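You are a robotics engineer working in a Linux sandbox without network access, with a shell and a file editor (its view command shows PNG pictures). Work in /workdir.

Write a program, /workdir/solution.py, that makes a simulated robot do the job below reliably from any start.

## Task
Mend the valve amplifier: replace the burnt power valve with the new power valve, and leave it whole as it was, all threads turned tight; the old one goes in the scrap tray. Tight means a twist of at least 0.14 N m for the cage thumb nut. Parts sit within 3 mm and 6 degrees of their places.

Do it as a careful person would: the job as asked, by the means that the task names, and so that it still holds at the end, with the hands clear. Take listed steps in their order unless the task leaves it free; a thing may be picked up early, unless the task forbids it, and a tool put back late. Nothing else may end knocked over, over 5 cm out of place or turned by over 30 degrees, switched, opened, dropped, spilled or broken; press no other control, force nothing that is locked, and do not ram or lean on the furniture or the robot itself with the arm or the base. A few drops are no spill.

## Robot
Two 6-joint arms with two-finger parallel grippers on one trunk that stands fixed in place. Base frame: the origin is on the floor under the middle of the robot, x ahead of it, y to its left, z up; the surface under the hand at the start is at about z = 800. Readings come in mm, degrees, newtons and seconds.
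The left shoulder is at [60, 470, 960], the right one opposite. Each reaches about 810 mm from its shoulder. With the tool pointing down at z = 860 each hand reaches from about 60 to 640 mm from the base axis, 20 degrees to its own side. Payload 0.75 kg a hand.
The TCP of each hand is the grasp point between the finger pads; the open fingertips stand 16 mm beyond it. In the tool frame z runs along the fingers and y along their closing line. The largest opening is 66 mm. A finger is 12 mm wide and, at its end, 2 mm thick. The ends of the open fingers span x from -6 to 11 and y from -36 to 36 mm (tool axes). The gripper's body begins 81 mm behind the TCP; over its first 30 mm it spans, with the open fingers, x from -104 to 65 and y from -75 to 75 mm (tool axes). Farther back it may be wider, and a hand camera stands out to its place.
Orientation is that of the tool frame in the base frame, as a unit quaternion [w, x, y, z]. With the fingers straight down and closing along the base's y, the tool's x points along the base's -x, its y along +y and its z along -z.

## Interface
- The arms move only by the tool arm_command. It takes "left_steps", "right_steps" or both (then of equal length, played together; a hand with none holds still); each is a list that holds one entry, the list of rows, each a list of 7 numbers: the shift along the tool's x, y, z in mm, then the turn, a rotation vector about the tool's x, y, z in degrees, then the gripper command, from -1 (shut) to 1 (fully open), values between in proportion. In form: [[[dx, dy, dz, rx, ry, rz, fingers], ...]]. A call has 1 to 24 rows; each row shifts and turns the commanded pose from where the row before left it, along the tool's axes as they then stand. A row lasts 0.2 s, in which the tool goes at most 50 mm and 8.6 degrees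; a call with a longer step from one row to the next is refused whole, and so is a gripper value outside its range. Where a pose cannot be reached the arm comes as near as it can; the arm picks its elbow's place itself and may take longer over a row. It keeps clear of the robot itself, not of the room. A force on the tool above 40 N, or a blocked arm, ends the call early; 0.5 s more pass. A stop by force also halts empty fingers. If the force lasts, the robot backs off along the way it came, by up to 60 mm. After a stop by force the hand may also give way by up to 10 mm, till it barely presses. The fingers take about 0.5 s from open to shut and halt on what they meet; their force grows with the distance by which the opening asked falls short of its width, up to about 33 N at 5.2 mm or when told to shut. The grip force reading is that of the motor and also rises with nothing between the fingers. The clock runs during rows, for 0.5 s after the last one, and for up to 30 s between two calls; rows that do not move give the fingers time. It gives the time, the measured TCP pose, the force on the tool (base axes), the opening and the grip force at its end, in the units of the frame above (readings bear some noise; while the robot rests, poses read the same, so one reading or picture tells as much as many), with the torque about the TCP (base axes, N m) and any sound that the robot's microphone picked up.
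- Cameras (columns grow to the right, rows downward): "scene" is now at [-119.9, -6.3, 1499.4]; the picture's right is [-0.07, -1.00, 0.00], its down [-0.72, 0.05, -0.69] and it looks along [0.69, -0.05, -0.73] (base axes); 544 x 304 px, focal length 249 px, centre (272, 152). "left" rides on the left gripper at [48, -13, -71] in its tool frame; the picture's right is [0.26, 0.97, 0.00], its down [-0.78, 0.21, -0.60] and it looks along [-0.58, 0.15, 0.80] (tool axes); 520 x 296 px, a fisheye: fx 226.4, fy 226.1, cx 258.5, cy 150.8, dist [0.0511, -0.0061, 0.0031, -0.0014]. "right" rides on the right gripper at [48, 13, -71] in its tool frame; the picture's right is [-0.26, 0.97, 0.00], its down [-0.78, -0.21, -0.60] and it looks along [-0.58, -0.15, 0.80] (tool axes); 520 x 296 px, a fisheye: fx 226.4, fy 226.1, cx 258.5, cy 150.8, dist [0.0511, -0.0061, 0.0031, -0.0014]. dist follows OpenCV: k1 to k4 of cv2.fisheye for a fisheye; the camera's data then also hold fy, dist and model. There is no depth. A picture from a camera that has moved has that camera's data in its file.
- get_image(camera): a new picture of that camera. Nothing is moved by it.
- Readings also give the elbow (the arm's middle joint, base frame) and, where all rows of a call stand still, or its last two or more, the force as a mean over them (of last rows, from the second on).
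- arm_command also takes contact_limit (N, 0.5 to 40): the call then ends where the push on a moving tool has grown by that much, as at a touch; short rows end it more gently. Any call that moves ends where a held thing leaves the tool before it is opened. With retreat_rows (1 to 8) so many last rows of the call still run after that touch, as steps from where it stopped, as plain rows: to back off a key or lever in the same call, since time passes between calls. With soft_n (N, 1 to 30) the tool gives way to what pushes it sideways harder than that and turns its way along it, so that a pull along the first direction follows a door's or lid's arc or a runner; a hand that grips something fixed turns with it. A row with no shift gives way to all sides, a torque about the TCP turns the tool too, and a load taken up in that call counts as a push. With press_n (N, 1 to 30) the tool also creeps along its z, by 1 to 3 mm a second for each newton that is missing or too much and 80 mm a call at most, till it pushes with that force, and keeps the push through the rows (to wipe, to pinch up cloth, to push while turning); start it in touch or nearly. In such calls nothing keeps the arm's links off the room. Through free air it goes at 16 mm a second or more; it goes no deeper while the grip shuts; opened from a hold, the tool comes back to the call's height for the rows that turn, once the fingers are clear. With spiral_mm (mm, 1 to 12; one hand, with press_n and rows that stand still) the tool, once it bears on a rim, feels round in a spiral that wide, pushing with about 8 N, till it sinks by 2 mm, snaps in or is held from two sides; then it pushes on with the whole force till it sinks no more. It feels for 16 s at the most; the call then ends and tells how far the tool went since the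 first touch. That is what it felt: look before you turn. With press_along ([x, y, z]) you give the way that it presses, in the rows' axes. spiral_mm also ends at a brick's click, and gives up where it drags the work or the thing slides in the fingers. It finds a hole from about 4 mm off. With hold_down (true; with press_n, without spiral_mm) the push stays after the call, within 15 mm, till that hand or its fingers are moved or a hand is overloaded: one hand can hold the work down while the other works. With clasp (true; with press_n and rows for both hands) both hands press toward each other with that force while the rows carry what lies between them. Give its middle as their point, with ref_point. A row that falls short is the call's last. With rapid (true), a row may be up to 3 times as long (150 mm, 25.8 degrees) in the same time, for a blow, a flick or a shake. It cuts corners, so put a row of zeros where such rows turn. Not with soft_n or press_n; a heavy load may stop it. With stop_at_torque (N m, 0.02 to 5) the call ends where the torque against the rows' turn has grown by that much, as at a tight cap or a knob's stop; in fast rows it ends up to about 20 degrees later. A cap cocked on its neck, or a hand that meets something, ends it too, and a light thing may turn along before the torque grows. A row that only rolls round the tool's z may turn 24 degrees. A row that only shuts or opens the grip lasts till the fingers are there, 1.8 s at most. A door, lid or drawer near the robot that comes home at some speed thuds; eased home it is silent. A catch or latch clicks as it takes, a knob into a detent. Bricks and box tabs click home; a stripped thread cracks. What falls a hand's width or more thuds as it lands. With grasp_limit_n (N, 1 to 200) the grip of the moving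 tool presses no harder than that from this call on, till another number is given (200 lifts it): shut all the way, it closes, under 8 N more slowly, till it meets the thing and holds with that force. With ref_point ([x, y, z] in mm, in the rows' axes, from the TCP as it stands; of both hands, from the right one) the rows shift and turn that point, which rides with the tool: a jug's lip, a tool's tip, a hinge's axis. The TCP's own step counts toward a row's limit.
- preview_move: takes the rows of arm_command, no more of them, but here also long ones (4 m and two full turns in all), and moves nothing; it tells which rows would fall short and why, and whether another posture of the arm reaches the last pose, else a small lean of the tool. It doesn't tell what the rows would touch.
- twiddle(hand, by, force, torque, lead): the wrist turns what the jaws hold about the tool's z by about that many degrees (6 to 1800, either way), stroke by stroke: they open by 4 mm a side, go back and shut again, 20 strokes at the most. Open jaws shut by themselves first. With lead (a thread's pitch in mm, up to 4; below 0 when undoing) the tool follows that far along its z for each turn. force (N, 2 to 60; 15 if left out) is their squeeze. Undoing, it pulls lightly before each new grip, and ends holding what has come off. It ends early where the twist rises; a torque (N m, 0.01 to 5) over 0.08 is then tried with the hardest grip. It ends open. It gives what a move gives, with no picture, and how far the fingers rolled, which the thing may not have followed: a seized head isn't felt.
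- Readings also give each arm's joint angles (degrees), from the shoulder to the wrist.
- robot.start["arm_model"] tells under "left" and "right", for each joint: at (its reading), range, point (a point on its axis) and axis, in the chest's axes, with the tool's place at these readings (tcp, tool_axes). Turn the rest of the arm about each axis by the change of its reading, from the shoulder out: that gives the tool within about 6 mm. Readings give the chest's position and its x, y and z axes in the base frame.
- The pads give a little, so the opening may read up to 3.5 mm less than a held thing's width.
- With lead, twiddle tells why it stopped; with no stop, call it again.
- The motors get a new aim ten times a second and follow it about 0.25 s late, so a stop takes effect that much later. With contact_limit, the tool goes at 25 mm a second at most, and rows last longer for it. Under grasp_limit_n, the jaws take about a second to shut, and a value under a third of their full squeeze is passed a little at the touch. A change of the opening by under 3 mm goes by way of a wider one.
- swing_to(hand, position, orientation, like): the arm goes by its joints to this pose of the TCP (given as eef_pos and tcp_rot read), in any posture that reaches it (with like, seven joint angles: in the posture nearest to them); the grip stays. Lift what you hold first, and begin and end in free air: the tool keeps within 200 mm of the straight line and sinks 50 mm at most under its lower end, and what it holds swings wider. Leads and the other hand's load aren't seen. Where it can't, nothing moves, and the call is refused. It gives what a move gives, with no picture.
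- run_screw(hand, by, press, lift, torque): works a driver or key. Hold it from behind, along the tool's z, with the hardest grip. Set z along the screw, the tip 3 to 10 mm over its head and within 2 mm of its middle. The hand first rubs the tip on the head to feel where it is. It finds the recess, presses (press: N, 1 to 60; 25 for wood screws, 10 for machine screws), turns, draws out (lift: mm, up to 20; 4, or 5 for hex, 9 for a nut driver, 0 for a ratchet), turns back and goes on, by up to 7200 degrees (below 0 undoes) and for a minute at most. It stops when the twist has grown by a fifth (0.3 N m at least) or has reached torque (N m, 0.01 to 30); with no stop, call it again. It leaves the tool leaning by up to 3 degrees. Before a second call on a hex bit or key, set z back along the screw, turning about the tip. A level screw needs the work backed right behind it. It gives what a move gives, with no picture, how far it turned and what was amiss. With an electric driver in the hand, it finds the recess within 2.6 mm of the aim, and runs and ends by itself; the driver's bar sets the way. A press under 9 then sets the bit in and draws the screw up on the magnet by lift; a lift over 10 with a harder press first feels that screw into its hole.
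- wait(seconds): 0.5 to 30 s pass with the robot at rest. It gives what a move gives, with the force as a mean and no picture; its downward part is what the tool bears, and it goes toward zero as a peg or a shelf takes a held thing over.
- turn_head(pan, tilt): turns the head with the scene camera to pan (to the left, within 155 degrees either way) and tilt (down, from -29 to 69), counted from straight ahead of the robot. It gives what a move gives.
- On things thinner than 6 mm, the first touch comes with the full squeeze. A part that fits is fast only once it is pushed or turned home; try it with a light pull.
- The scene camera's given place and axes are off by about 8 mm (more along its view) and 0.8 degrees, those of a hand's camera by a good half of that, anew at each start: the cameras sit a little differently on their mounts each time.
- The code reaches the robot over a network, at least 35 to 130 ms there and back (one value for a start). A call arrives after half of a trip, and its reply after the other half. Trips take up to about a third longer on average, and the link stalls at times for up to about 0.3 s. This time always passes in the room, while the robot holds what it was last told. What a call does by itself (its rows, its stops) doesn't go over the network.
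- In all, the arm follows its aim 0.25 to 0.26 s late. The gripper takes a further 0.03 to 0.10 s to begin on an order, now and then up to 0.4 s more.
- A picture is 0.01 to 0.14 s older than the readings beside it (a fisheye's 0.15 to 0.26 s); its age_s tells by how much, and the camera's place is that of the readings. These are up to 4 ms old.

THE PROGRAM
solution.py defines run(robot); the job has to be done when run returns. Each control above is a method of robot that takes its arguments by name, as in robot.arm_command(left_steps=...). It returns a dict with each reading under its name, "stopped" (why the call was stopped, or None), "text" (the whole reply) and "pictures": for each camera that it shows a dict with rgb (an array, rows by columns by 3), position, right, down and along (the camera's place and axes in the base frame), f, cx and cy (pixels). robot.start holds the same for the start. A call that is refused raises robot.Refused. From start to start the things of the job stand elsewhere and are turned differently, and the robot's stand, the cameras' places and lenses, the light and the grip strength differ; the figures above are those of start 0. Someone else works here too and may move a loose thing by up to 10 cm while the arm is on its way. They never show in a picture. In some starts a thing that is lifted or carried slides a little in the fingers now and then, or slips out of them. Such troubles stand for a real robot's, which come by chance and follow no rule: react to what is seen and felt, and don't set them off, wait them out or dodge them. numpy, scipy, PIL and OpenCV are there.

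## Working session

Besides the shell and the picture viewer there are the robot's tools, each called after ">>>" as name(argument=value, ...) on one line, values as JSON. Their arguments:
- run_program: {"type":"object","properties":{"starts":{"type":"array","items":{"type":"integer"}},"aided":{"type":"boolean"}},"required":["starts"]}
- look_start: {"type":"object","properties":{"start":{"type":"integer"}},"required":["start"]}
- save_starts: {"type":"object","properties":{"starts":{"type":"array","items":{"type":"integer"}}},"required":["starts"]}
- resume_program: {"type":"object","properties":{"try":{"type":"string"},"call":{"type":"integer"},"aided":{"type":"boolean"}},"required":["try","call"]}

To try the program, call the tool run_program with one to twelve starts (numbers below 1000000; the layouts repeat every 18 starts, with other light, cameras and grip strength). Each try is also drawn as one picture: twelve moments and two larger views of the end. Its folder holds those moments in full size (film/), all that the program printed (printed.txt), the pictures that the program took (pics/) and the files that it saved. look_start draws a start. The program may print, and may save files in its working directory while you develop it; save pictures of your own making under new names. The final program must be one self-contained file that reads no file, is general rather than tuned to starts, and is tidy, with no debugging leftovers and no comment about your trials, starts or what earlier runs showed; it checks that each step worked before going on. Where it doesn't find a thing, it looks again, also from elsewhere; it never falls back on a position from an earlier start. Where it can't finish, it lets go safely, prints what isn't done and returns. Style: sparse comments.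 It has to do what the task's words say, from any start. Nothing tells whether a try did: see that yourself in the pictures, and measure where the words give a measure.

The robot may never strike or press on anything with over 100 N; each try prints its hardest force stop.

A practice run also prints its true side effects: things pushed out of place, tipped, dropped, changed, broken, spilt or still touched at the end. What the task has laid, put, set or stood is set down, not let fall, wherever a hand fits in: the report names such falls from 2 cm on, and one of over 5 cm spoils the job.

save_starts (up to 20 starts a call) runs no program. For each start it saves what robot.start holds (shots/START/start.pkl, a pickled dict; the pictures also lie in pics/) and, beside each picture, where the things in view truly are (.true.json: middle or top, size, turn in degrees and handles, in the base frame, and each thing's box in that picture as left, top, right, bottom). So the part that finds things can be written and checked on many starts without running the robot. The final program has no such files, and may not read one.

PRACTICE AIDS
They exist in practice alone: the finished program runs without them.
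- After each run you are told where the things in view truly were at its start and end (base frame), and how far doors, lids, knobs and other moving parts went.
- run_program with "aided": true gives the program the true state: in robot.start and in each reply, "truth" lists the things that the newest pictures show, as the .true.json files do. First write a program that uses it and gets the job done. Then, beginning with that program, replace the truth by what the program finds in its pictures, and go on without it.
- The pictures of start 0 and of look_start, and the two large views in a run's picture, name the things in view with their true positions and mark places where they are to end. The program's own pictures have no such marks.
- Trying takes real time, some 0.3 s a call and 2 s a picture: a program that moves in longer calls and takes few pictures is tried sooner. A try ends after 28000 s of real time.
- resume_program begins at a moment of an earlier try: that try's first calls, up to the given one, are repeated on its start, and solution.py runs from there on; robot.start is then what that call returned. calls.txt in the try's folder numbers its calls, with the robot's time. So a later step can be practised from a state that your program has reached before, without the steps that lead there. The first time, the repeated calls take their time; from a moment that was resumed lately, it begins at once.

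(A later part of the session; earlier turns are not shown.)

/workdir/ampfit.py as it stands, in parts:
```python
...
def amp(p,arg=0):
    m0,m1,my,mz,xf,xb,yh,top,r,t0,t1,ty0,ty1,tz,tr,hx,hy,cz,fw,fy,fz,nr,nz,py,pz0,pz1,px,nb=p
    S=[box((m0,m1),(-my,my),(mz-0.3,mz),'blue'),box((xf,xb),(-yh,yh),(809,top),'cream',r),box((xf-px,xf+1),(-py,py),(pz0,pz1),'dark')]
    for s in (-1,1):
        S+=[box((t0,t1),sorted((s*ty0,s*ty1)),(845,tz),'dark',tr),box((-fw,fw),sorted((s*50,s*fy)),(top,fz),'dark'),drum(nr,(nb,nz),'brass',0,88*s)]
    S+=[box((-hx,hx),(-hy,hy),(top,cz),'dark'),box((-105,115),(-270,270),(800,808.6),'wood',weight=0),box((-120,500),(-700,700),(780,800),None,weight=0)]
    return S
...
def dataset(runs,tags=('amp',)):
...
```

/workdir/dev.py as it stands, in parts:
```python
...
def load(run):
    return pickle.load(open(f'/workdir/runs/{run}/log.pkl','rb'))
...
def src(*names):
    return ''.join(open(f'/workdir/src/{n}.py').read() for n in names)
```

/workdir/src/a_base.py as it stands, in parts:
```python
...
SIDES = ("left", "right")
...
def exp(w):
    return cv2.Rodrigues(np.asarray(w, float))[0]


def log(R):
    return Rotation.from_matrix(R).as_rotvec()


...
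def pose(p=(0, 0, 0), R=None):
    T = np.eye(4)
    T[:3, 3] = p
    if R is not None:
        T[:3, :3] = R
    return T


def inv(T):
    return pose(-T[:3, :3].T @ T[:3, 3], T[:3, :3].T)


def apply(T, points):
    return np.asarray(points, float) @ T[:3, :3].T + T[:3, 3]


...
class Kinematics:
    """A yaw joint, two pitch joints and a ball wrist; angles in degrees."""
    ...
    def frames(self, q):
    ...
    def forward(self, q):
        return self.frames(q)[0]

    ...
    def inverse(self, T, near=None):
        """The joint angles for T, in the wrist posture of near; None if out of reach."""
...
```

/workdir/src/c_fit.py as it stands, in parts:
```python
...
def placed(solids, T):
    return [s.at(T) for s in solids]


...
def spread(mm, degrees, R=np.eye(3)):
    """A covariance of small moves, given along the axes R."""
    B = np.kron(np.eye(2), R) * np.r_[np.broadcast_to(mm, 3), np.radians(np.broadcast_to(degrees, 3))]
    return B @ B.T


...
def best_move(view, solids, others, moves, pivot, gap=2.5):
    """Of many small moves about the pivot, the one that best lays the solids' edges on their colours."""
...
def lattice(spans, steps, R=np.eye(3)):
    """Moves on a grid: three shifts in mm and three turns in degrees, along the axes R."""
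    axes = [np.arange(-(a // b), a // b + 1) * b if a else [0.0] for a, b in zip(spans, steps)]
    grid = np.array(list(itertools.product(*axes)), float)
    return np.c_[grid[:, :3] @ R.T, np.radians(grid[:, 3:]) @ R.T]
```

View /workdir/tmp/a.png

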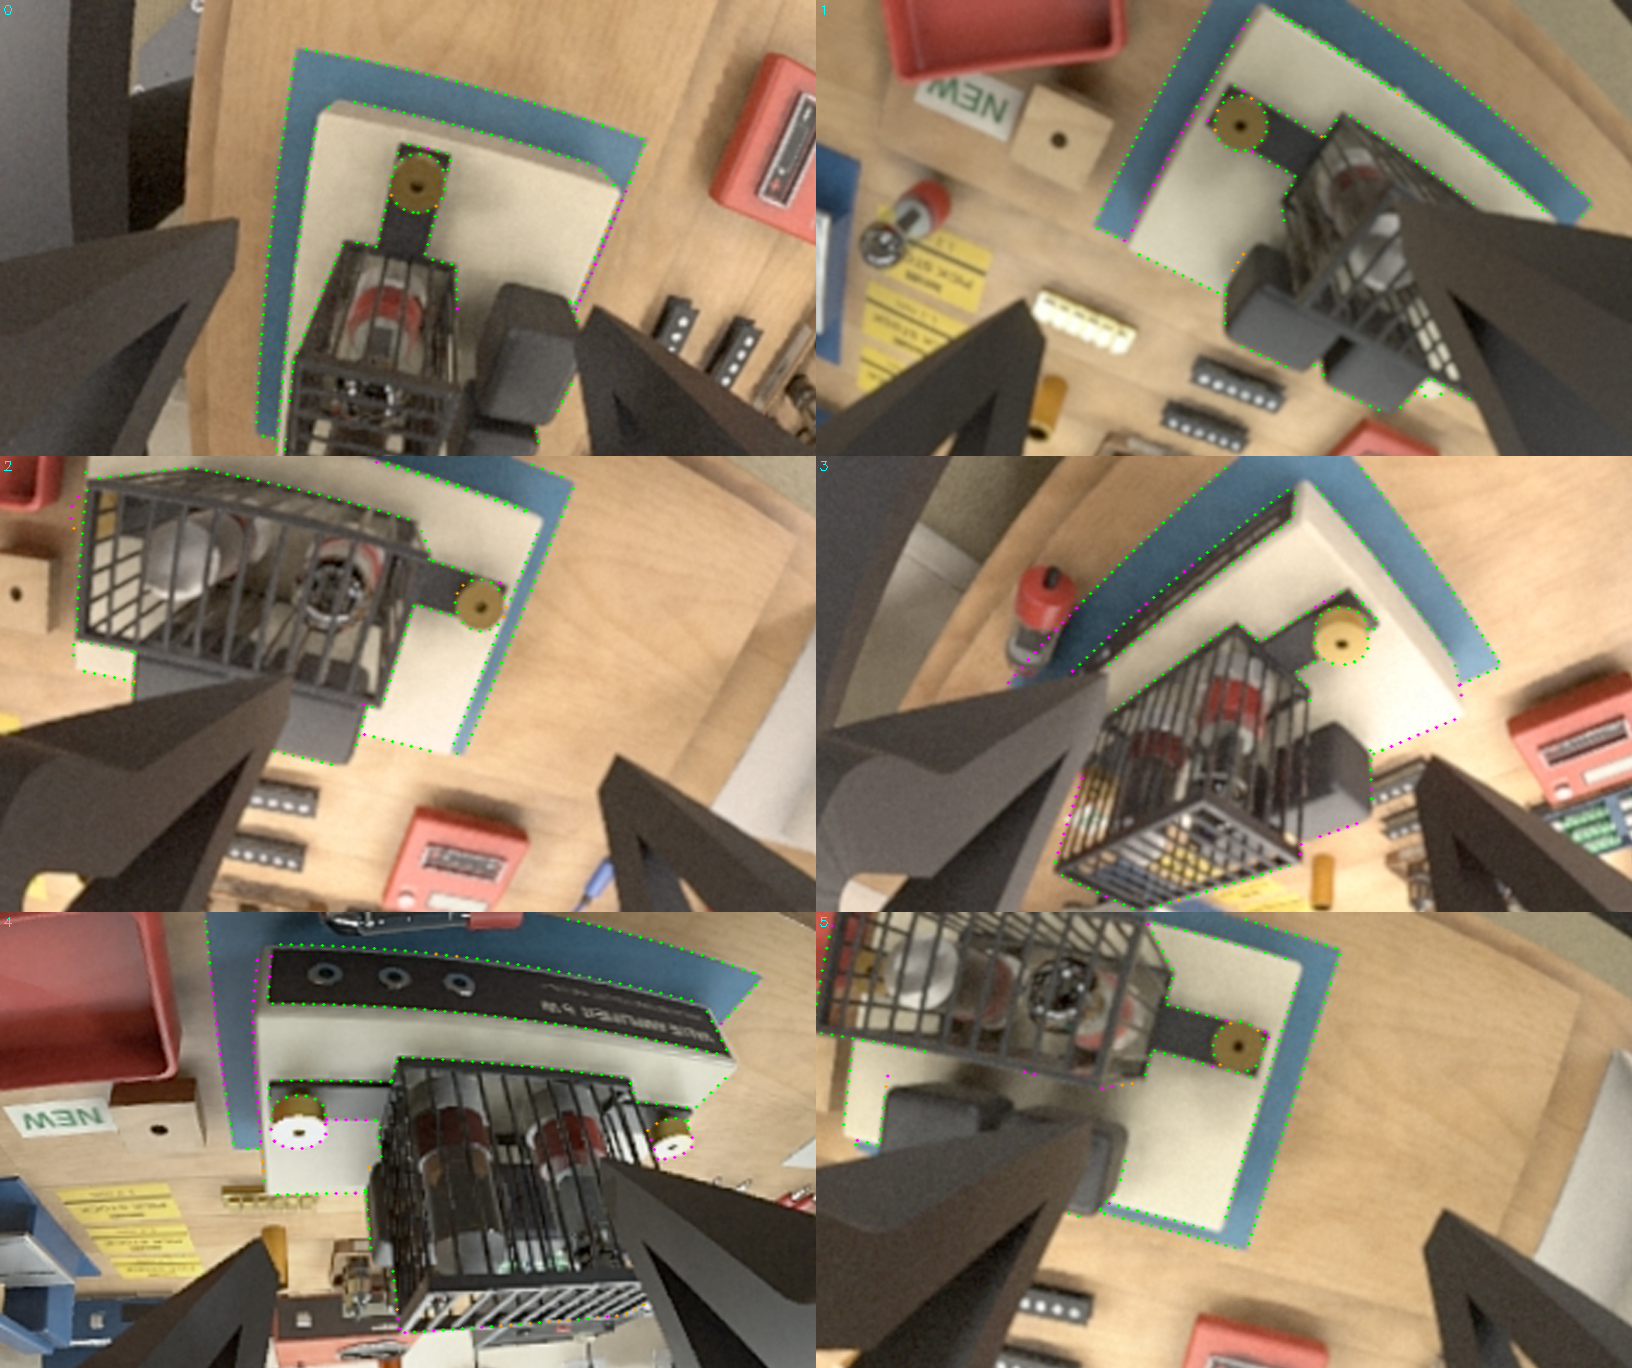

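```bash
cd /workdir && cat shots/0/pics/000_scene.true.json | python3 -c "
import json,sys
t=json.load(sys.stdin)
t=t['things'] if isinstance(t,dict) else t
for x in t: print(x)
"; python3 -c "
import pickle,numpy as np
np.set_printoptions(precision=2,suppress=True,linewidth=200)
print(pickle.load(open('tmp/amp.pkl','rb')), pickle.load(open('tmp/fing.pkl','rb')))"
```

```text
{'name': 'valve cage', 'centre': [355.0, 80.0, 900.0], 'size': [200.0, 52.0, 94.0], 'yaw': -90.0, 'tilt': 0, 'foot_top_z': [853.0, 947.0], 'box': [204, 157, 267, 191]}
{'name': 'power valve', 'centre': [355.0, 107.0, 895.0], 'size': [30.0, 30.0, 79.0], 'yaw': -90.0, 'tilt': 0, 'foot_top_z': [855.0, 934.0], 'box': [220, 165, 231, 185]}
{'name': 'power valve', 'centre': [490.0, -143.0, 839.0], 'size': [30.0, 30.0, 79.0], 'yaw': 159.0, 'tilt': 0, 'foot_top_z': [800.0, 879.0], 'box': [293, 143, 302, 160]}
{'name': 'cage thumb nut', 'centre': [355.0, 168.0, 864.0], 'size': [22.0, 22.0, 14.0], 'yaw': -90.0, 'tilt': 0, 'foot_top_z': [857.0, 871.0], 'box': [203, 179, 211, 186]}
{'name': 'cage thumb nut', 'centre': [355.0, -8.0, 864.0], 'size': [22.0, 22.0, 14.0], 'yaw': -90.0, 'tilt': 0, 'foot_top_z': [857.0, 871.0], 'box': [259, 175, 266, 183]}
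{'name': 'burnt power valve', 'centre': [355.0, 53.0, 895.0], 'size': [30.0, 30.0, 79.0], 'yaw': -90.0, 'tilt': 0, 'foot_top_z': [855.0, 934.0], 'box': [238, 164, 248, 184]}
{'name': 'scrap tray', 'top': [352.0, -142.0, 813.0], 'size': [110.0, 80.0], 'yaw': 121.0}
{'name': 'valve amplifier', 'centre': [375.0, 80.0, 854.0], 'size': [210.0, 132.0, 90.0], 'yaw': -90.0, 'tilt': 0, 'foot_top_z': [809.0, 899.0], 'box': [201, 155, 269, 204]}
{'name': 'amplifier service board', 'centre': [360.0, 80.0, 812.0], 'size': [540.0, 220.0, 25.0], 'yaw': -90.0, 'tilt': 0, 'foot_top_z': [800.0, 825.0], 'box': [146, 161, 323, 227]}
{'name': 'scrap tray', 'centre': [352.0, -142.0, 821.0], 'size': [120.0, 90.0, 25.0], 'yaw': 121.0, 'tilt': 0, 'foot_top_z': [809.0, 834.0], 'box': [282, 168, 325, 204]}
{'name': 'pickup bobbin', 'centre': [525.0, 90.0, 807.0], 'size': [70.0, 18.0, 14.0], 'yaw': -87.0, 'tilt': 0, 'foot_top_z': [800.0, 814.0], 'box': [226, 151, 245, 157]}
{'name': 'cell tester', 'centre': [550.0, 230.0, 814.0], 'size': [85.0, 90.0, 28.0], 'yaw': -90.0, 'tilt': 0, 'foot_top_z': [800.0, 828.0], 'box': [186, 141, 210, 161]}
{'name': 'pickup bobbin', 'centre': [575.0, 90.0, 807.0], 'size': [70.0, 18.0, 14.0], 'yaw': -88.0, 'tilt': 0, 'foot_top_z': [800.0, 814.0], 'box': [227, 142, 245, 149]}
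{'name': 'guitar bridge', 'centre': [530.0, -25.0, 806.0], 'size': [70.0, 22.0, 13.0], 'yaw': -90.0, 'tilt': 0, 'foot_top_z': [800.0, 813.0], 'box': [256, 149, 275, 155]}
{'name': 'jack plug', 'centre': [518.0, 350.0, 807.0], 'size': [14.0, 14.0, 62.0], 'yaw': -90.0, 'tilt': 90, 'foot_top_z': [800.0, 814.0], 'box': [163, 151, 169, 166]}
{'name': 'pick punch lever', 'centre': [553.0, -250.0, 880.0], 'handles': [[495.0, -250.0, 890.0]], 'moves': 'turns', 'axis': [0.0, -1.0, 0.0], 'pivot': [645.0, -250.0, 878.0], 'now': -0.0, 'shut_open': [0.0, 10.0], 'box': [323, 127, 335, 146]}
[-70.17 104.53 124.96 808.9  -46.12  85.86 104.39 852.29   3.48  33.57  81.91   4.06  51.72 897.85   6.03  25.74  51.61 946.01  10.95  99.78 856.24  10.65 870.81  99.83 813.41 847.32  -0.19 860.57] [  6.13  -3.67   1.51  20.63 -28.47  29.61  15.55 -50.68   9.68   6.71  25.51  15.9    6.67   0.1    0.     0.  ]
```

```bash
cd /workdir && cat > trueread.py <<'EOF'
from ampfit import *
pa=pickle.load(open('tmp/amp.pkl','rb'))
D=dataset([f'005_start{s}' for s in (0,14,16)],tags=('amp','finger','j0','j1','j2','j3','j4','j5','press'))
out=[]
for d in D:
    v=d['view']; piv=v.T[:3,3]
    m,s=best_move(v,placed(amp(pa),d['T0']),d['others'],lattice((0,0,0,8,8,4),(1,1,1,.8,.8,2),v.T[:3,:3]),piv,3.5)
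    f=fit([(v,d['others'])],amp(pa),d['T0'],piv,spread(10,4),start=m@d['T0'],spans=(8,8,5,5,3,2.5))
    X=f.T@inv(d['T0'])
    Tt=inv(X)@d['tool']
    out.append(dict(run=d['run'],side=d['side'],tag=d['tag'],q=d['q'],qc=d['qc'],tool=d['tool'],true=Tt,share=f.share,count=f.count,cov=f.cov,M=d['M'],piv=piv))
pickle.dump(out,open('tmp/trueread.pkl','wb'))
EOF
time python3 trueread.py && cat > tr2.py <<'EOF'
from dev import *
exec(src('a_base'))
O=pickle.load(open('tmp/trueread.pkl','rb'))
for run in ('005_start0','005_start14'):
  st=load(run)['start']
  for sd in SIDES:
    k=Kinematics(st['arm_model'][sd],np.array([0,0,960.]))
    print(run,sd)
    for o in O:
        if o['run']==run and o['side']==sd and o['tag']!='finger' and (run=='005_start0' or o['tag']=='amp'):
            qt=k.inverse(o['true'],o['q']); 
            print(o['tag'],'%.2f'%o['share'],o['q'].round(0),'dp',o['true'][:3,3]-o['tool'][:3,3],'dR',np.degrees(log(o['true'][:3,:3]@o['tool'][:3,:3].T)),'dq',None if qt is None else qt-o['q'])
EOF
python3 tr2.py
```

```text
005_start0 left
amp 0.66 [57. 22. 60. -0. 98. 57.] dp [ 1.4   4.36 -3.52] dR [ 0.67  1.04 -1.84] dq [-0.7   0.18  0.36  0.56  0.69 -2.45]
amp 0.93 [48. 18. 72. -0. 92. 48.] dp [-0.19  2.24 -2.65] dR [ 0.69  0.96 -1.65] dq [-0.33  0.41 -0.08  0.26  0.86 -1.99]
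amp 0.94 [45. 12. 84.  0. 85. -0.] dp [-0.11  3.43 -2.32] dR [ 0.34  1.12 -1.58] dq [-0.68  0.25  0.17  0.53  0.71 -2.27]
amp 0.89 [ 44.  12.  85.   0.  84. -45.] dp [ 1.03  3.09 -2.79] dR [ 0.31  1.25 -1.54] dq [-0.87  0.44 -0.08  0.62  0.85 -2.54]
amp 0.89 [ 41.   8.  91.  16.  69. -52.] dp [ 0.38  2.49 -3.61] dR [ 0.3   0.65 -1.76] dq [-0.68  0.47  0.02  0.53  0.91 -2.46]
amp 0.96 [47.  7. 88. -0. 84. 91.] dp [-0.35  0.97 -2.67] dR [ 1.03  1.04 -1.58] dq [-0.18  0.9  -0.7   0.11  1.21 -1.76]
amp 0.90 [ 44.  10.  85.   0.  85. 134.] dp [-0.77 -0.68 -2.67] dR [ 1.2   1.08 -1.72] dq [ 0.01  1.26 -1.21 -0.1   1.46 -1.72]
amp 0.97 [44. 10. 84.  0. 85. 45.] dp [-1.02  2.33 -2.46] dR [ 0.64  0.91 -1.55] dq [-0.28  0.36 -0.01  0.26  0.79 -1.93]
amp 0.90 [ 37.  25.  63.   9. 103.  38.] dp [-2.12  2.74 -1.68] dR [ 0.03  0.67 -1.77] dq [-0.21 -0.05  0.46  0.14  0.49 -1.9 ]
amp 0.83 [ 67.  14.  83. -19.  77.  70.] dp [ 2.13  4.88 -3.55] dR [ 1.25  1.12 -1.34] dq [-0.9   0.11  0.31  0.81  0.44 -2.67]
amp 0.79 [ 78.  12.  99. -38.  67.  92.] dp [ 3.71  4.72 -3.98] dR [ 1.87  0.54 -0.48] dq [-0.81  0.47 -0.05  0.56  0.6  -2.13]
amp 0.86 [ 71.  -9. 124. -34.  43.  61.] dp [ 4.54  3.92 -3.6 ] dR [ 1.84  0.01 -0.37] dq [-0.93  0.5   0.01  0.46  0.48 -2.36]
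amp 0.87 [ 47. -13. 120.   7.  49. -17.] dp [ 1.48  2.42 -5.  ] dR [ 0.7   0.58 -1.52] dq [-1.07  0.72  0.09  1.13  0.51 -3.19]
amp 0.89 [51.  1. 90. -0. 88. 51.] dp [ 1.48  2.97 -2.07] dR [ 0.63  1.22 -1.71] dq [-0.77  0.6  -0.31  0.59  1.   -2.53]
j0 0.84 [47. 10. 84. -0. 86. 46.] dp [-1.11  2.54 -2.94] dR [ 0.63  0.68 -1.49] dq [-0.25  0.21  0.25  0.19  0.51 -1.78]
j0 0.81 [48. 10. 84.  0. 86. 46.] dp [-0.06  2.85 -2.37] dR [ 0.66  0.96 -1.5 ] dq [-0.4   0.47 -0.14  0.27  0.89 -1.9 ]
j0 0.82 [47. 10. 84.  0. 86. 46.] dp [-1.16  2.46 -2.62] dR [ 0.63  0.73 -1.55] dq [-0.22  0.24  0.2   0.08  0.64 -1.82]
j0 0.86 [47. 10. 84.  0. 86. 46.] dp [-1.11  2.49 -2.6 ] dR [ 0.63  0.67 -1.55] dq [-0.19  0.23  0.2   0.04  0.6  -1.81]
j0 0.93 [46. 10. 84.  0. 86. 46.] dp [-0.77  2.49 -2.46] dR [ 0.61  0.84 -1.64] dq [-0.28  0.37 -0.    0.15  0.78 -1.91]
j0 0.96 [46. 10. 84. -0. 85. 46.] dp [-1.05  2.42 -2.52] dR [ 0.62  0.76 -1.64] dq [-0.22  0.25  0.17  0.14  0.63 -1.9 ]
j1 0.96 [46. 10. 84.  0. 85. 46.] dp [-0.85  2.56 -2.64] dR [ 0.58  0.74 -1.66] dq [-0.23  0.21  0.23  0.13  0.6  -1.89]
j1 0.96 [46. 10. 84.  0. 85. 46.] dp [-0.92  2.67 -2.82] dR [ 0.62  0.75 -1.65] dq [-0.26  0.14  0.37  0.16  0.45 -1.91]
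j1 0.97 [46. 10. 84.  0. 85. 46.] dp [-0.02  1.97 -2.63] dR [ 0.35  0.51 -1.69] dq [-0.3   0.11  0.39  0.21  0.15 -1.99]
j1 0.90 [46. 10. 84.  0. 85. 46.] dp [-0.85  2.8  -2.56] dR [ 0.59  0.73 -1.68] dq [-0.27  0.17  0.27  0.12  0.52 -1.94]
j1 0.94 [46. 11. 84.  0. 85. 46.] dp [-0.86  2.57 -2.59] dR [ 0.57  0.8  -1.62] dq [-0.23  0.27  0.12  0.11  0.65 -1.87]
j1 0.95 [46. 11. 84.  0. 85. 46.] dp [-0.97  2.84 -2.73] dR [ 0.52  0.73 -1.63] dq [-0.27  0.15  0.32  0.18  0.48 -1.94]
j2 0.95 [46. 11. 84.  0. 85. 46.] dp [-1.09  2.78 -2.74] dR [ 0.58  0.77 -1.67] dq [-0.3   0.23  0.24  0.2   0.56 -2.  ]
j2 0.98 [46. 11. 82.  0. 85. 46.] dp [-0.93  2.22 -2.79] dR [ 0.69  0.79 -1.64] dq [-0.25  0.35  0.03  0.13  0.74 -1.91]
j2 0.91 [46. 11. 83.  0. 85. 46.] dp [-0.8   2.65 -2.69] dR [ 0.62  0.8  -1.68] dq [-0.31  0.19  0.27  0.16  0.54 -2.02]
j2 0.87 [46. 11. 84.  0. 85. 46.] dp [-0.54  2.1  -2.2 ] dR [ 0.52  0.75 -1.64] dq [-0.32  0.33 -0.08  0.23  0.75 -2.02]
j2 0.89 [46. 11. 84.  0. 85. 46.] dp [-0.91  2.44 -2.41] dR [ 0.57  0.76 -1.62] dq [-0.24  0.26  0.13  0.18  0.63 -1.92]
j2 0.88 [46. 11. 84.  0. 85. 46.] dp [-1.1   2.22 -2.42] dR [ 0.65  0.75 -1.62] dq [-0.19  0.25  0.14  0.1   0.59 -1.86]
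j3 0.85 [46. 11. 84.  1. 85. 47.] dp [-1.13  2.55 -2.57] dR [ 0.59  0.66 -1.58] dq [-0.22  0.09  0.36  0.14  0.43 -1.84]
j3 0.82 [46. 11. 84.  3. 85. 46.] dp [-0.45  2.5  -2.31] dR [ 0.61  0.85 -1.52] dq [-0.27  0.44 -0.16  0.18  0.91 -1.78]
j3 0.85 [46. 11. 84.  1. 85. 46.] dp [-1.18  2.58 -2.45] dR [ 0.58  0.71 -1.51] dq [-0.23  0.22  0.21  0.15  0.6  -1.79]
j3 0.87 [46. 11. 84.  0. 85. 46.] dp [-2.02  1.81 -2.65] dR [ 0.43  0.88 -1.53] dq [-0.17  0.2   0.21  0.28  0.58 -1.71]
j3 0.95 [46. 11. 84. -1. 85. 46.] dp [-1.58  2.14 -2.56] dR [ 0.44  0.97 -1.64] dq [-0.28  0.18  0.25  0.37  0.57 -1.99]
j3 0.91 [46. 11. 84. -0. 85. 46.] dp [-1.1   2.68 -2.68] dR [ 0.56  0.73 -1.62] dq [-0.29  0.2   0.23  0.19  0.59 -1.96]
j4 0.86 [46. 11. 84.  0. 86. 46.] dp [-1.41  2.69 -2.5 ] dR [ 0.59  0.7  -1.53] dq [-0.2   0.15  0.33  0.14  0.45 -1.75]
j4 0.83 [46. 11. 84.  0. 88. 46.] dp [-0.63  2.5  -2.39] dR [ 0.55  0.98 -1.52] dq [-0.36  0.3   0.08  0.28  0.66 -1.9 ]
j4 0.86 [46. 11. 84.  0. 86. 46.] dp [-1.08  2.73 -2.24] dR [ 0.6   0.77 -1.53] dq [-0.22  0.25  0.18  0.1   0.63 -1.75]
j4 0.88 [46. 11. 84.  0. 86. 46.] dp [-1.34  2.37 -2.47] dR [ 0.67  0.71 -1.55] dq [-0.21  0.2   0.25  0.12  0.56 -1.75]
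j4 0.91 [46. 11. 84.  0. 85. 46.] dp [-0.78  2.48 -2.57] dR [ 0.6   0.83 -1.68] dq [-0.31  0.28  0.1   0.21  0.71 -2.  ]
j4 0.95 [46. 11. 84.  0. 85. 46.] dp [-1.29  2.57 -2.4 ] dR [ 0.64  0.77 -1.62] dq [-0.22  0.29  0.11  0.12  0.71 -1.84]
j5 0.95 [46. 11. 84.  0. 85. 47.] dp [-0.87  2.29 -2.53] dR [ 0.64  0.83 -1.74] dq [-0.3   0.31  0.05  0.21  0.72 -2.08]
j5 0.96 [46. 11. 84.  0. 85. 49.] dp [-1.05  2.6  -2.68] dR [ 0.61  0.79 -1.65] dq [-0.25  0.24  0.14  0.14  0.66 -1.86]
j5 0.95 [46. 11. 84.  0. 85. 48.] dp [-0.27  2.86 -2.44] dR [ 0.73  0.65 -1.31] dq [-0.28  0.28  0.16  0.11  0.61 -1.75]
j5 0.93 [46. 11. 84.  0. 85. 47.] dp [-1.14  2.87 -2.74] dR [ 0.53  0.69 -1.63] dq [-0.27  0.12  0.39  0.18  0.44 -1.88]
j5 0.91 [46. 11. 84.  0. 85. 46.] dp [-1.07  2.45 -2.58] dR [ 0.62  0.71 -1.61] dq [-0.23  0.22  0.19  0.13  0.67 -1.92]
j5 0.90 [46. 11. 84.  0. 85. 46.] dp [-0.95  2.56 -2.37] dR [ 0.62  0.73 -1.6 ] dq [-0.19  0.27  0.13  0.06  0.65 -1.83]
press 0.82 [ 36.  10. 127.   1.  39.  35.] dp [-1.25 -0.72  8.93] dR [ 9.5  -0.12 -0.56] dq [  4.78   1.66  -4.65 -10.27   9.37  11.07]
005_start0 right
amp 0.84 [ 57.  42.  32.   0. 106.  12.] dp [-1.55  3.13 -1.18] dR [ 0.13 -1.41  0.56] dq [ 0.67 -0.75  1.7  -1.19 -1.71 -0.15]
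amp 0.93 [ 57.  42.  34.   1. 104. -33.] dp [-0.9   2.26 -1.4 ] dR [ 0.23 -1.47  0.67] dq [ 0.56 -1.    2.11 -1.17 -2.1  -0.34]
amp 0.95 [ 55.  35.  51.  11.  80. -35.] dp [-0.79  2.17 -2.11] dR [ 0.23 -1.73  0.79] dq [ 0.49 -0.7   1.65 -1.   -1.98 -0.76]
amp 0.92 [ 59.  37.  40.   0. 102. 103.] dp [-1.86  4.9  -1.08] dR [ 0.11 -1.57  0.77] dq [ 0.91 -0.06  0.39 -1.27 -1.25 -0.05]
amp 0.94 [ 57.  42.  31.   0. 106. 147.] dp [-1.53  5.38 -1.36] dR [ 0.04 -1.49  0.64] dq [ 0.84  0.49 -0.64 -1.24 -0.68 -0.11]
amp 0.98 [ 57.  43.  32.   0. 106.  57.] dp [-2.7   3.65 -2.13] dR [ 0.22 -1.71  0.62] dq [ 0.93 -1.35  2.92 -1.33 -2.67 -0.04]
amp 0.73 [ 82.  44.  43. -34.  88.  81.] dp [-4.53  5.88  2.12] dR [ 0.21 -1.38  1.2 ] dq [ 0.9   0.41 -0.57 -1.37 -0.54 -0.12]
amp 0.79 [ 78.  18.  90. -32.  53.  63.] dp [-4.98  5.72  1.97] dR [ 0.48 -1.55  1.64] dq [ 0.98 -0.02  0.24 -1.78 -1.1   0.45]
amp 0.82 [63. 13. 90. -1. 53.  3.] dp [-2.39  2.65 -0.22] dR [ 0.38 -1.75  1.31] dq [ 0.7  -0.36  0.86 -1.18 -1.65 -0.37]
amp 0.88 [ 63.  33.  43.  -0. 104.  62.] dp [-0.3   3.57 -1.05] dR [ 0.34 -1.17  0.62] dq [ 0.51  0.03  0.18 -0.82 -1.03 -0.41]
005_start14 left
amp 0.65 [ 60.  35.  38.  -0. 107.  60.] dp [ 0.65  3.32 -4.65] dR [ 1.87 -0.14  3.28] dq [ 0.1   0.58 -0.08 -1.12  1.05  3.09]
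amp 0.93 [53. 27. 58.  0. 97. 53.] dp [ 0.27  2.06 -4.01] dR [ 2.13 -0.03  3.15] dq [ 0.31  0.95 -0.76 -1.28  1.51  3.34]
amp 0.87 [49. 20. 72.  0. 89.  4.] dp [ 0.67  3.94 -3.03] dR [1.95 0.44 3.2 ] dq [-0.19  0.86 -0.66 -0.76  1.5   3.12]
amp 0.88 [ 49.  20.  75.   0.  87. -41.] dp [ 0.81  5.19 -3.53] dR [1.94 0.3  3.01] dq [-0.31  0.82 -0.54 -0.8   1.32  2.67]
amp 0.85 [ 47.  16.  81.  14.  71. -46.] dp [ 0.02  5.01 -6.34] dR [1.79 1.41 2.42] dq [-0.38  0.81 -0.26 -0.5   1.17  2.52]
amp 0.89 [51. 15. 78.  0. 87. 96.] dp [ 1.36  1.24 -2.95] dR [ 2.13 -0.01  3.06] dq [ 0.47  1.2  -1.13 -1.41  1.61  3.7 ]
amp 0.94 [ 49.  17.  73.   0.  89. 139.] dp [ 3.86  1.44 -3.88] dR [2.18 0.57 3.14] dq [ 0.1   2.1  -2.36 -1.03  2.47  3.28]
amp 0.89 [49. 18. 73.  0. 89. 49.] dp [ 0.34  0.55 -3.49] dR [2.45 0.18 3.19] dq [ 0.54  1.45 -1.47 -1.48  1.95  3.77]
amp 0.82 [ 41.  33.  49.  11. 108.  44.] dp [-0.81  1.81 -2.74] dR [2.83 0.29 2.88] dq [ 0.37  0.91 -1.   -1.24  1.59  3.53]
amp 0.74 [ 69.  24.  68. -19.  82.  70.] dp [ 2.44  2.65 -3.84] dR [ 0.81 -0.26  3.31] dq [-0.07  0.84 -0.44 -0.9   1.19  3.08]
amp 0.75 [ 80.  21.  85. -36.  72.  91.] dp [ 3.1   3.08 -3.51] dR [-0.27 -1.23  2.88] dq [ 0.03  0.62  0.27 -1.48  0.73  3.56]
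amp 0.74 [ 73.  -1. 115. -34.  46.  64.] dp [ 3.78  2.6  -4.17] dR [ 0.36 -0.4   3.2 ] dq [ 0.09  0.97 -0.04 -2.07  1.06  4.21]
amp 0.78 [ 53.  -5. 112.   4.  49.  -8.] dp [ 0.77  3.88 -6.08] dR [1.23 1.35 2.97] dq [-0.23  0.78 -0.11 -0.85  0.86  3.11]
amp 0.82 [55. 10. 79. -0. 91. 55.] dp [ 0.25  2.48 -3.6 ] dR [ 2.   -0.27  3.08] dq [ 0.38  0.63 -0.11 -1.34  0.97  3.36]
005_start14 right
amp 0.80 [ 57.  44.  26.  -0. 110.  57.] dp [-0.59 -4.21 -4.9 ] dR [-2.38  0.09 -3.95] dq [ 0.26  1.04 -0.93 -1.25  1.84  3.7 ]
amp 0.80 [54. 31. 55. -0. 96.  9.] dp [ 1.98 -4.73 -3.87] dR [-1.96  0.45 -3.77] dq [-0.25  0.87 -0.73 -0.57  1.6   3.47]
amp 0.86 [ 54.  31.  56.  -0.  94. -36.] dp [ 2.65 -5.09 -3.53] dR [-1.88  0.36 -3.78] dq [-0.38  0.75 -0.6  -0.41  1.56  3.34]
amp 0.94 [ 52.  26.  66.  12.  74. -39.] dp [ 2.25 -4.7  -6.16] dR [-1.62  1.71 -3.06] dq [-0.45  0.66 -0.21 -0.14  1.26  3.01]
amp 0.82 [ 56.  26.  60.  -0.  94. 101.] dp [ 0.85 -1.75 -3.84] dR [-2.54  0.32 -3.69] dq [ 0.28  1.74 -2.1  -1.26  2.66  3.84]
amp 0.81 [ 54.  29.  55.  -0.  96. 144.] dp [ 1.46 -0.38 -3.85] dR [-2.55  0.64 -3.79] dq [ 0.15  2.45 -3.4  -1.06  3.48  3.87]
amp 0.83 [54. 29. 55. -0. 96. 54.] dp [-0.4  -4.42 -4.13] dR [-1.94  0.   -3.75] dq [ 0.16  0.35  0.17 -1.09  0.98  3.76]
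amp 0.72 [ 72.  38.  42. -19.  93.  69.] dp [ 2.17 -4.13 -4.12] dR [-0.9   0.06 -4.38] dq [-0.12  1.45 -1.8  -0.78  2.41  3.5 ]
amp 0.72 [ 81.  35.  64. -36.  79.  87.] dp [ 3.75 -4.02 -4.42] dR [ 0.15 -1.07 -4.3 ] dq [-0.04  1.24 -0.85 -1.19  1.9   3.95]
amp 0.72 [ 76.  11. 101. -34.  49.  64.] dp [ 5.98 -2.98 -4.61] dR [ 0.06 -0.04 -4.18] dq [-0.18  1.   -0.48 -1.35  1.53  4.38]
amp 0.70 [ 59.   5. 101.   0.  50.  -1.] dp [ 2.17 -4.54 -6.74] dR [-0.86  1.48 -3.4 ] dq [-0.37  0.53  0.07 -0.38  0.88  3.38]
amp 0.84 [60. 21. 63. -0. 96. 60.] dp [ 1.21 -4.18 -4.04] dR [-2.1   0.05 -3.73] dq [ 0.08  0.64 -0.21 -1.09  1.28  3.68]
real	0m48.898s
user	0m43.422s
sys	0m3.423s
```

```bash
cd /workdir && cat > tr3.py <<'EOF'
from dev import *
from scipy.optimize import least_squares
exec(src('a_base'))
O=[o for o in pickle.load(open('tmp/trueread.pkl','rb')) if o['tag']=='amp' and o['share']>0.6]
keys=sorted({(o['run'],o['side']) for o in O})
K={(r,s):Kinematics(load(r)['start']['arm_model'][s],np.array([0,0,960.])) for r,s in keys}
def grav(k,q):
    T,P,A=k.frames(q)
    # masses: upper arm, forearm, hand
    m=[(0.8,(P[1]+P[2])/2,1),(0.7,(P[2]+P[3])/2,2),(0.9,P[3]+T[:3,2]*70,5)]
    tau=np.zeros(6)
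    for w,c,j in m:
        for i in range(j+1): tau[i]+=A[i]@np.cross((c-P[i])/1000,[0,0,-9.8*w])
    return tau
def res(x,flex,common,verbose=False):
    out=[]; kf=x[:6]; E0=x[6:12]
    for o in O:
        i=keys.index((o['run'],o['side'])); k=K[keys[i]]; y=x[12+12*i:24+12*i]
        q=k.inverse(o['tool'],o['q'])
        T=k.forward(q+y[:6]+flex*kf*grav(k,q))
        e=y[6:]+common*E0; T=T@pose(e[:3],exp(np.radians(e[3:])))
        X=inv(T@inv(o['true']))   # move of the amp about the camera
        X=o['tool']@inv(T)@o['true']@inv(o['tool'])
        piv=o['piv']
        d=np.r_[apply(X,piv)-piv,log(X[:3,:3])]
        C=o['cov']*0.5+np.diag([.15**2]*3+[np.radians(.05)**2]*3)
        out.append(np.linalg.solve(np.linalg.cholesky(C),d))
        if verbose: o['res']=np.r_[T[:3,3]-o['true'][:3,3],np.degrees(log(T[:3,:3]@o['true'][:3,:3].T))]
    pri=[kf/2,E0/np.array([5,5,5,2,2,2])]
    for i in range(len(keys)):
        y=x[12+12*i:24+12*i]; pri+=[y[:6]/3,y[6:]/np.array([.5,.5,1,.4,.4,.4])]
    return np.concatenate(out+pri)
for flex,common in ((0,0),(0,1),(1,1)):
    r=least_squares(res,np.zeros(12+12*len(keys)),args=(flex,common),loss='soft_l1'); x=r.x; res(x,flex,common,True)
    R=np.array([o['res'] for o in O]); print('flex',flex,'common',common,'cost',r.cost,'rms',R.std(0),'kf',x[:6],'E0',x[6:12])
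    for i,k in enumerate(keys): print(k,x[12+12*i:18+12*i],x[18+12*i:24+12*i])
EOF
time python3 tr3.py
```

```text
flex 0 common 0 cost 277.27740459280335 rms [0.69 0.88 0.57 0.18 0.21 0.13] kf [0. 0. 0. 0. 0. 0.] E0 [0. 0. 0. 0. 0. 0.]
('005_start0', 'left') [-0.48  0.59 -0.55  0.44  1.21 -2.06] [ 1.01  0.49  1.4   0.02 -0.25  0.03]
('005_start0', 'right') [ 0.82  0.12 -0.16 -1.34 -0.77 -0.16] [ 1.48 -0.23  0.83 -0.04 -0.08 -0.  ]
('005_start14', 'left') [-0.21  0.99 -0.84 -0.83  1.61  2.85] [ 2.13 -1.42  0.38 -0.09 -0.3  -0.03]
('005_start14', 'right') [-0.32  1.26 -1.41 -0.49  2.12  3.37] [ 2.19 -0.07  0.65  0.25 -0.52  0.04]
('005_start16', 'left') [-0.73 -0.05  0.36  2.18 -0.47  1.39] [ 2.43 -0.01  1.   -0.01 -0.26 -0.02]
('005_start16', 'right') [-0.42  0.93 -0.46 -0.5   1.34 -1.68] [ 2.07  0.3  -0.14  0.21 -0.23 -0.03]
flex 0 common 1 cost 257.9964901802112 rms [0.72 0.88 0.57 0.19 0.22 0.13] kf [0. 0. 0. 0. 0. 0.] E0 [ 2.12 -0.05  0.82  0.05 -0.31 -0.18]
('005_start0', 'left') [-0.49  0.64 -0.6   0.45  1.26 -2.24] [-0.82  0.51  0.56 -0.03 -0.01  0.02]
('005_start0', 'right') [ 0.81  0.11 -0.17 -1.34 -0.76  0.  ] [-0.35 -0.16  0.23 -0.09  0.16  0.  ]
('005_start14', 'left') [-0.22  0.98 -0.84 -0.81  1.61  2.67] [ 0.12 -1.4  -0.3  -0.15 -0.01 -0.03]
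('005_start14', 'right') [-0.32  1.24 -1.41 -0.48  2.12  3.54] [ 0.2  -0.04 -0.01  0.2  -0.24  0.04]
('005_start16', 'left') [-0.74 -0.05  0.36  2.18 -0.46  1.21] [ 0.37  0.02  0.23 -0.06  0.04 -0.02]
('005_start16', 'right') [-0.43  0.92 -0.46 -0.48  1.34 -1.51] [ 0.14  0.35 -0.77  0.16  0.03 -0.03]
flex 1 common 1 cost 228.22451923977172 rms [0.72 0.85 0.53 0.2  0.21 0.13] kf [ 0.   -0.01 -0.2   0.13  1.02 -0.  ] E0 [ 2.12 -0.07  1.32  0.05 -0.31 -0.18]
('005_start0', 'left') [-0.45  0.66  0.    0.42  1.36 -2.21] [-0.75  0.67  0.85 -0.02 -0.01  0.02]
('005_start0', 'right') [ 0.85  0.3   0.25 -1.38 -0.61  0.02] [-0.36 -0.26 -0.02 -0.1   0.15  0.01]
('005_start14', 'left') [-0.21  1.03 -0.23 -0.82  1.7   2.66] [ 0.11 -1.34 -0.22 -0.15  0.   -0.03]
('005_start14', 'right') [-0.31  1.27 -0.74 -0.5   2.15  3.56] [ 0.18 -0.11  0.07  0.17 -0.24  0.04]
('005_start16', 'left') [-0.71  0.    0.99  2.14 -0.4   1.21] [ 0.36  0.14  0.19 -0.04  0.07 -0.02]
('005_start16', 'right') [-0.42  0.99  0.15 -0.48  1.43 -1.51] [ 0.17  0.32 -0.78  0.15 -0.   -0.03]
real	7m10.969s
user	7m10.990s
sys	0m0.266s
```

```bash
cd /workdir && cat > lag.py <<'EOF'
from dev import *
exec(src('a_base'))
def grav(k,q):
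    T,P,A=k.frames(q)
    m=[(0.8,(P[1]+P[2])/2,1),(0.7,(P[2]+P[3])/2,2),(0.9,P[3]+T[:3,2]*70,5)]
    tau=np.zeros(6)
    for w,c,j in m:
        for i in range(j+1): tau[i]+=A[i]@np.cross((c-P[i])/1000,[0,0,-9.8*w])
    return tau
if __name__=='__main__':
  for run in ('005_start0',):
    L=load(run)
    for sd in ('left',):
        k=Kinematics(L['start']['arm_model'][sd],np.array([0,0,960.])); prev=None
        for e in L['log']:
            if e['kind']=='move' and e['side']==sd:
                if prev is not None:
                    if e['tag'].startswith('j'):
                        j=int(e['tag'][1]); print(e['tag'],'dqc %.2f dq %.2f e %.2f'%((e['qc']-prev['qc'])[j],(e['q']-prev['q'])[j],(e['q']-e['qc'])[j]),end=' | ' if not e['tag'].endswith('-0.5') else '\n')
                    elif e['tag']=='': print(e['tag'],'move',(e['q']-prev['q']).round(1),'e',e['q']-e['qc'],'tau',grav(k,e['q'])[1:5])
                prev=e
EOF
python3 lag.py
```

```text
 move [ 13.8  24.3 -18.2   0.   -6.2  13.7] e [-0.16 -0.97  0.74  0.09  0.31 -0.03] tau [ 5.08  3.66 -0.   -0.  ]
 move [  6.4  19.3 -23.2  -0.2   3.5   6.4] e [-0.16 -0.6   0.53 -0.07 -0.25 -0.06] tau [6.9  3.64 0.   0.  ]
 move [-8.3 -4.1 12.3 -0.  -6.5 -8.3] e [ 0.16  1.13  0.19 -0.07  0.15  0.27] tau [ 6.56  3.66  0.   -0.02]
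 move [ -3.8  -5.9  12.1   0.1  -6.7 -48.9] e [ 0.06  1.05  0.17  0.03 -0.24  0.03] tau [ 5.99  3.65 -0.   -0.01]
 move [ -0.1  -0.1   1.4   0.1  -1.6 -45. ] e [-0.08  0.79 -0.08  0.11 -0.02  0.07] tau [ 5.98  3.64 -0.   -0.01]
 move [ -3.   -3.2   5.3  15.6 -14.5  -7. ] e [-0.14  1.22 -0.07 -0.15  0.   -0.  ] tau [ 5.78  3.76 -0.15  0.12]
 move [  5.2  -1.4  -2.5 -15.8  14.7 143.5] e [ 0.09 -0.94  0.74 -0.03 -0.67 -0.49] tau [5.56 3.67 0.   0.01]
 move [-2.1  2.7 -3.7  0.2  1.3 43.1] e [-0.02 -0.96  0.71  0.12 -0.32 -0.36] tau [ 5.82  3.67 -0.    0.01]
 move [ -0.    0.2  -0.2   0.1  -0.  -89.4] e [-0.04 -0.73  0.49  0.25 -0.33  0.28] tau [ 5.85  3.67 -0.    0.01]
 move [ -7.5  14.8 -21.    9.   18.2  -6.8] e [ 0.07 -0.76  0.44  0.03 -0.22 -0.04] tau [ 7.08  3.55 -0.1  -0.12]
 move [ 29.9 -10.4  19.5 -28.2 -26.6  32.2] e [ 0.01  1.46 -0.11 -0.13  0.03  0.13] tau [6.32 3.71 0.19 0.06]
 move [ 11.3  -2.4  15.9 -18.8  -9.2  21.9] e [-0.16  1.23  0.18 -0.34 -0.15 -0.02] tau [ 5.87  3.5   0.33 -0.03]
 move [ -7.7 -21.4  25.4   3.7 -24.3 -30.6] e [ 0.54  0.92 -0.08 -1.15  0.44  1.56] tau [3.8  3.59 0.21 0.16]
 move [-23.5  -3.6  -4.6  41.2   5.7 -78.1] e [-0.03 -0.72  0.99 -0.07 -0.55 -0.06] tau [ 3.61  3.78 -0.06  0.25]
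 move [  4.   14.4 -29.8  -7.2  39.1  67.3] e [ 0.02 -1.13  1.04 -0.08 -0.71 -0.21] tau [5.   3.68 0.   0.01]
 move [-0.1  0.2 -0.2  0.1  0.2  0. ] e [-0.09 -0.93  0.83  0.02 -0.47 -0.2 ] tau [ 5.02  3.68 -0.    0.01]
 move [-0.  -0.   0.   0.1 -0.1 -0. ] e [-0.13 -0.96  0.83  0.1  -0.53 -0.25] tau [ 5.02  3.68 -0.    0.01]
 move [ 0.   0.  -0.1 -0.   0.   0. ] e [-0.11 -0.93  0.76  0.1  -0.48 -0.23] tau [ 5.02  3.68 -0.    0.01]
 move [-0.   0.  -0.1  0.   0.  -0. ] e [-0.11 -0.91  0.71  0.1  -0.46 -0.23] tau [ 5.03  3.68 -0.    0.01]
 move [-0.  0. -0.  0.  0. -0.] e [-0.11 -0.88  0.67  0.1  -0.45 -0.23] tau [ 5.03  3.68 -0.    0.01]
 move [-0.  0. -0.  0.  0. -0.] e [-0.12 -0.85  0.64  0.1  -0.45 -0.23] tau [ 5.03  3.68 -0.    0.01]
 move [-4.4  8.  -5.1 -0.  -2.5 -4.3] e [ 0.02 -1.    0.54  0.07  0.22  0.01] tau [ 5.82  3.67 -0.    0.  ]
j0 1 dqc 0.70 dq 0.31 e -0.38 | j0 2 dqc 0.70 dq 0.81 e -0.26 | j0 3 dqc 0.70 dq 0.68 e -0.28 | j0 2.5 dqc -0.35 dq -0.04 e 0.03 | j0 2 dqc -0.35 dq -0.37 e 0.01 | j0 1.5 dqc -0.35 dq -0.31 e 0.05 | j0 1 dqc -0.35 dq -0.39 e 0.02 | j0 0 dqc -0.70 dq -0.67 e 0.05 | j0 -1 dqc -0.70 dq -0.77 e -0.02 | j0 -0.5 dqc 0.35 dq 0.05 e -0.32
j0 0 dqc 0.35 dq 0.47 e -0.20 | j1 1 dqc -0.70 dq -0.01 e 0.23 | j1 2 dqc -0.70 dq -0.04 e 0.89 | j1 3 dqc -0.70 dq -0.18 e 1.41 | j1 2.5 dqc 0.35 dq -0.09 e 0.97 | j1 2 dqc 0.35 dq -0.05 e 0.58 | j1 1.5 dqc 0.35 dq -0.01 e 0.21 | j1 1 dqc 0.35 dq 0.04 e -0.10 | j1 0 dqc 0.70 dq -0.04 e -0.83 | j1 -1 dqc 0.70 dq 0.67 e -0.87 | j1 -0.5 dqc -0.35 dq 0.03 e -0.49
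j1 0 dqc -0.35 dq 0.00 e -0.14 | j2 1 dqc -0.70 dq -0.02 e 0.93 | j2 2 dqc -0.70 dq -0.93 e 0.70 | j2 3 dqc -0.70 dq -0.71 e 0.69 | j2 2.5 dqc 0.35 dq -0.02 e 0.32 | j2 2 dqc 0.35 dq 0.06 e 0.02 | j2 1.5 dqc 0.35 dq 0.40 e 0.07 | j2 1 dqc 0.35 dq 0.08 e -0.20 | j2 0 dqc 0.70 dq 0.90 e -0.00 | j2 -1 dqc 0.70 dq 0.53 e -0.17 | j2 -0.5 dqc -0.35 dq 0.02 e 0.19
j2 0 dqc -0.35 dq -0.09 e 0.45 | j3 1 dqc 1.00 dq 0.65 e -0.26 | j3 2 dqc 1.00 dq 1.05 e -0.21 | j3 3 dqc 1.00 dq 1.22 e 0.01 | j3 2.5 dqc -0.50 dq -0.24 e 0.27 | j3 2 dqc -0.50 dq -0.57 e 0.20 | j3 1.5 dqc -0.50 dq -0.57 e 0.13 | j3 1 dqc -0.50 dq -0.57 e 0.06 | j3 0 dqc -1.00 dq -0.81 e 0.25 | j3 -1 dqc -1.00 dq -0.98 e 0.27 | j3 -0.5 dqc 0.50 dq -0.00 e -0.23
j3 0 dqc 0.50 dq 0.57 e -0.16 | j4 1 dqc 1.00 dq 0.78 e -0.36 | j4 2 dqc 1.00 dq 0.85 e -0.51 | j4 3 dqc 1.00 dq 1.08 e -0.43 | j4 2.5 dqc -0.50 dq -0.18 e -0.11 | j4 2 dqc -0.50 dq -0.09 e 0.30 | j4 1.5 dqc -0.50 dq -0.70 e 0.10 | j4 1 dqc -0.50 dq -0.74 e -0.14 | j4 0 dqc -1.00 dq -0.54 e 0.32 | j4 -1 dqc -1.00 dq -1.23 e 0.09 | j4 -0.5 dqc 0.50 dq 0.37 e -0.03
j4 0 dqc 0.50 dq 0.14 e -0.40 | j5 1 dqc 1.00 dq 0.99 e -0.13 | j5 2 dqc 1.00 dq 0.64 e -0.48 | j5 3 dqc 1.00 dq 1.24 e -0.24 | j5 2.5 dqc -0.50 dq -0.23 e 0.03 | j5 2 dqc -0.50 dq -0.21 e 0.32 | j5 1.5 dqc -0.50 dq -0.36 e 0.46 | j5 1 dqc -0.50 dq -0.54 e 0.42 | j5 0 dqc -1.00 dq -0.94 e 0.48 | j5 -1 dqc -1.00 dq -1.26 e 0.22 | j5 -0.5 dqc 0.50 dq 0.22 e -0.06
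j5 0 dqc 0.50 dq 0.07 e -0.49 |  move [-10.6 -14.3  23.    0.1  -7.6 -10.3] e [ 0.09  1.33 -0.15  0.26 -0.23  0.03] tau [ 4.35  3.56 -0.   -0.01]
 move [ -0.2   7.5  13.7   0.2 -22.9  -0.4] e [-0.12 -0.63 -0.32  0.48  0.12 -0.4 ] tau [ 4.58  3.03 -0.    0.01]
 move [ -0.3 -13.9 -24.1  -0.   38.1   0.3] e [-0.17  0.77  0.51  0.31 -0.08 -0.21] tau [ 3.81  3.73 -0.01  0.07]
 move [ 22.   -0.1  10.  -20.5  11.   94.9] e [-0.   -1.05 -0.73 -0.03  0.52 -0.39] tau [ 3.48  3.41  0.2  -0.15]
 move [-20.3 -11.6 -14.4  19.5  11.9 -92.7] e [ 0.46  0.03  0.07 -0.23  0.35  0.64] tau [ 2.46  3.6   0.   -0.  ]
```

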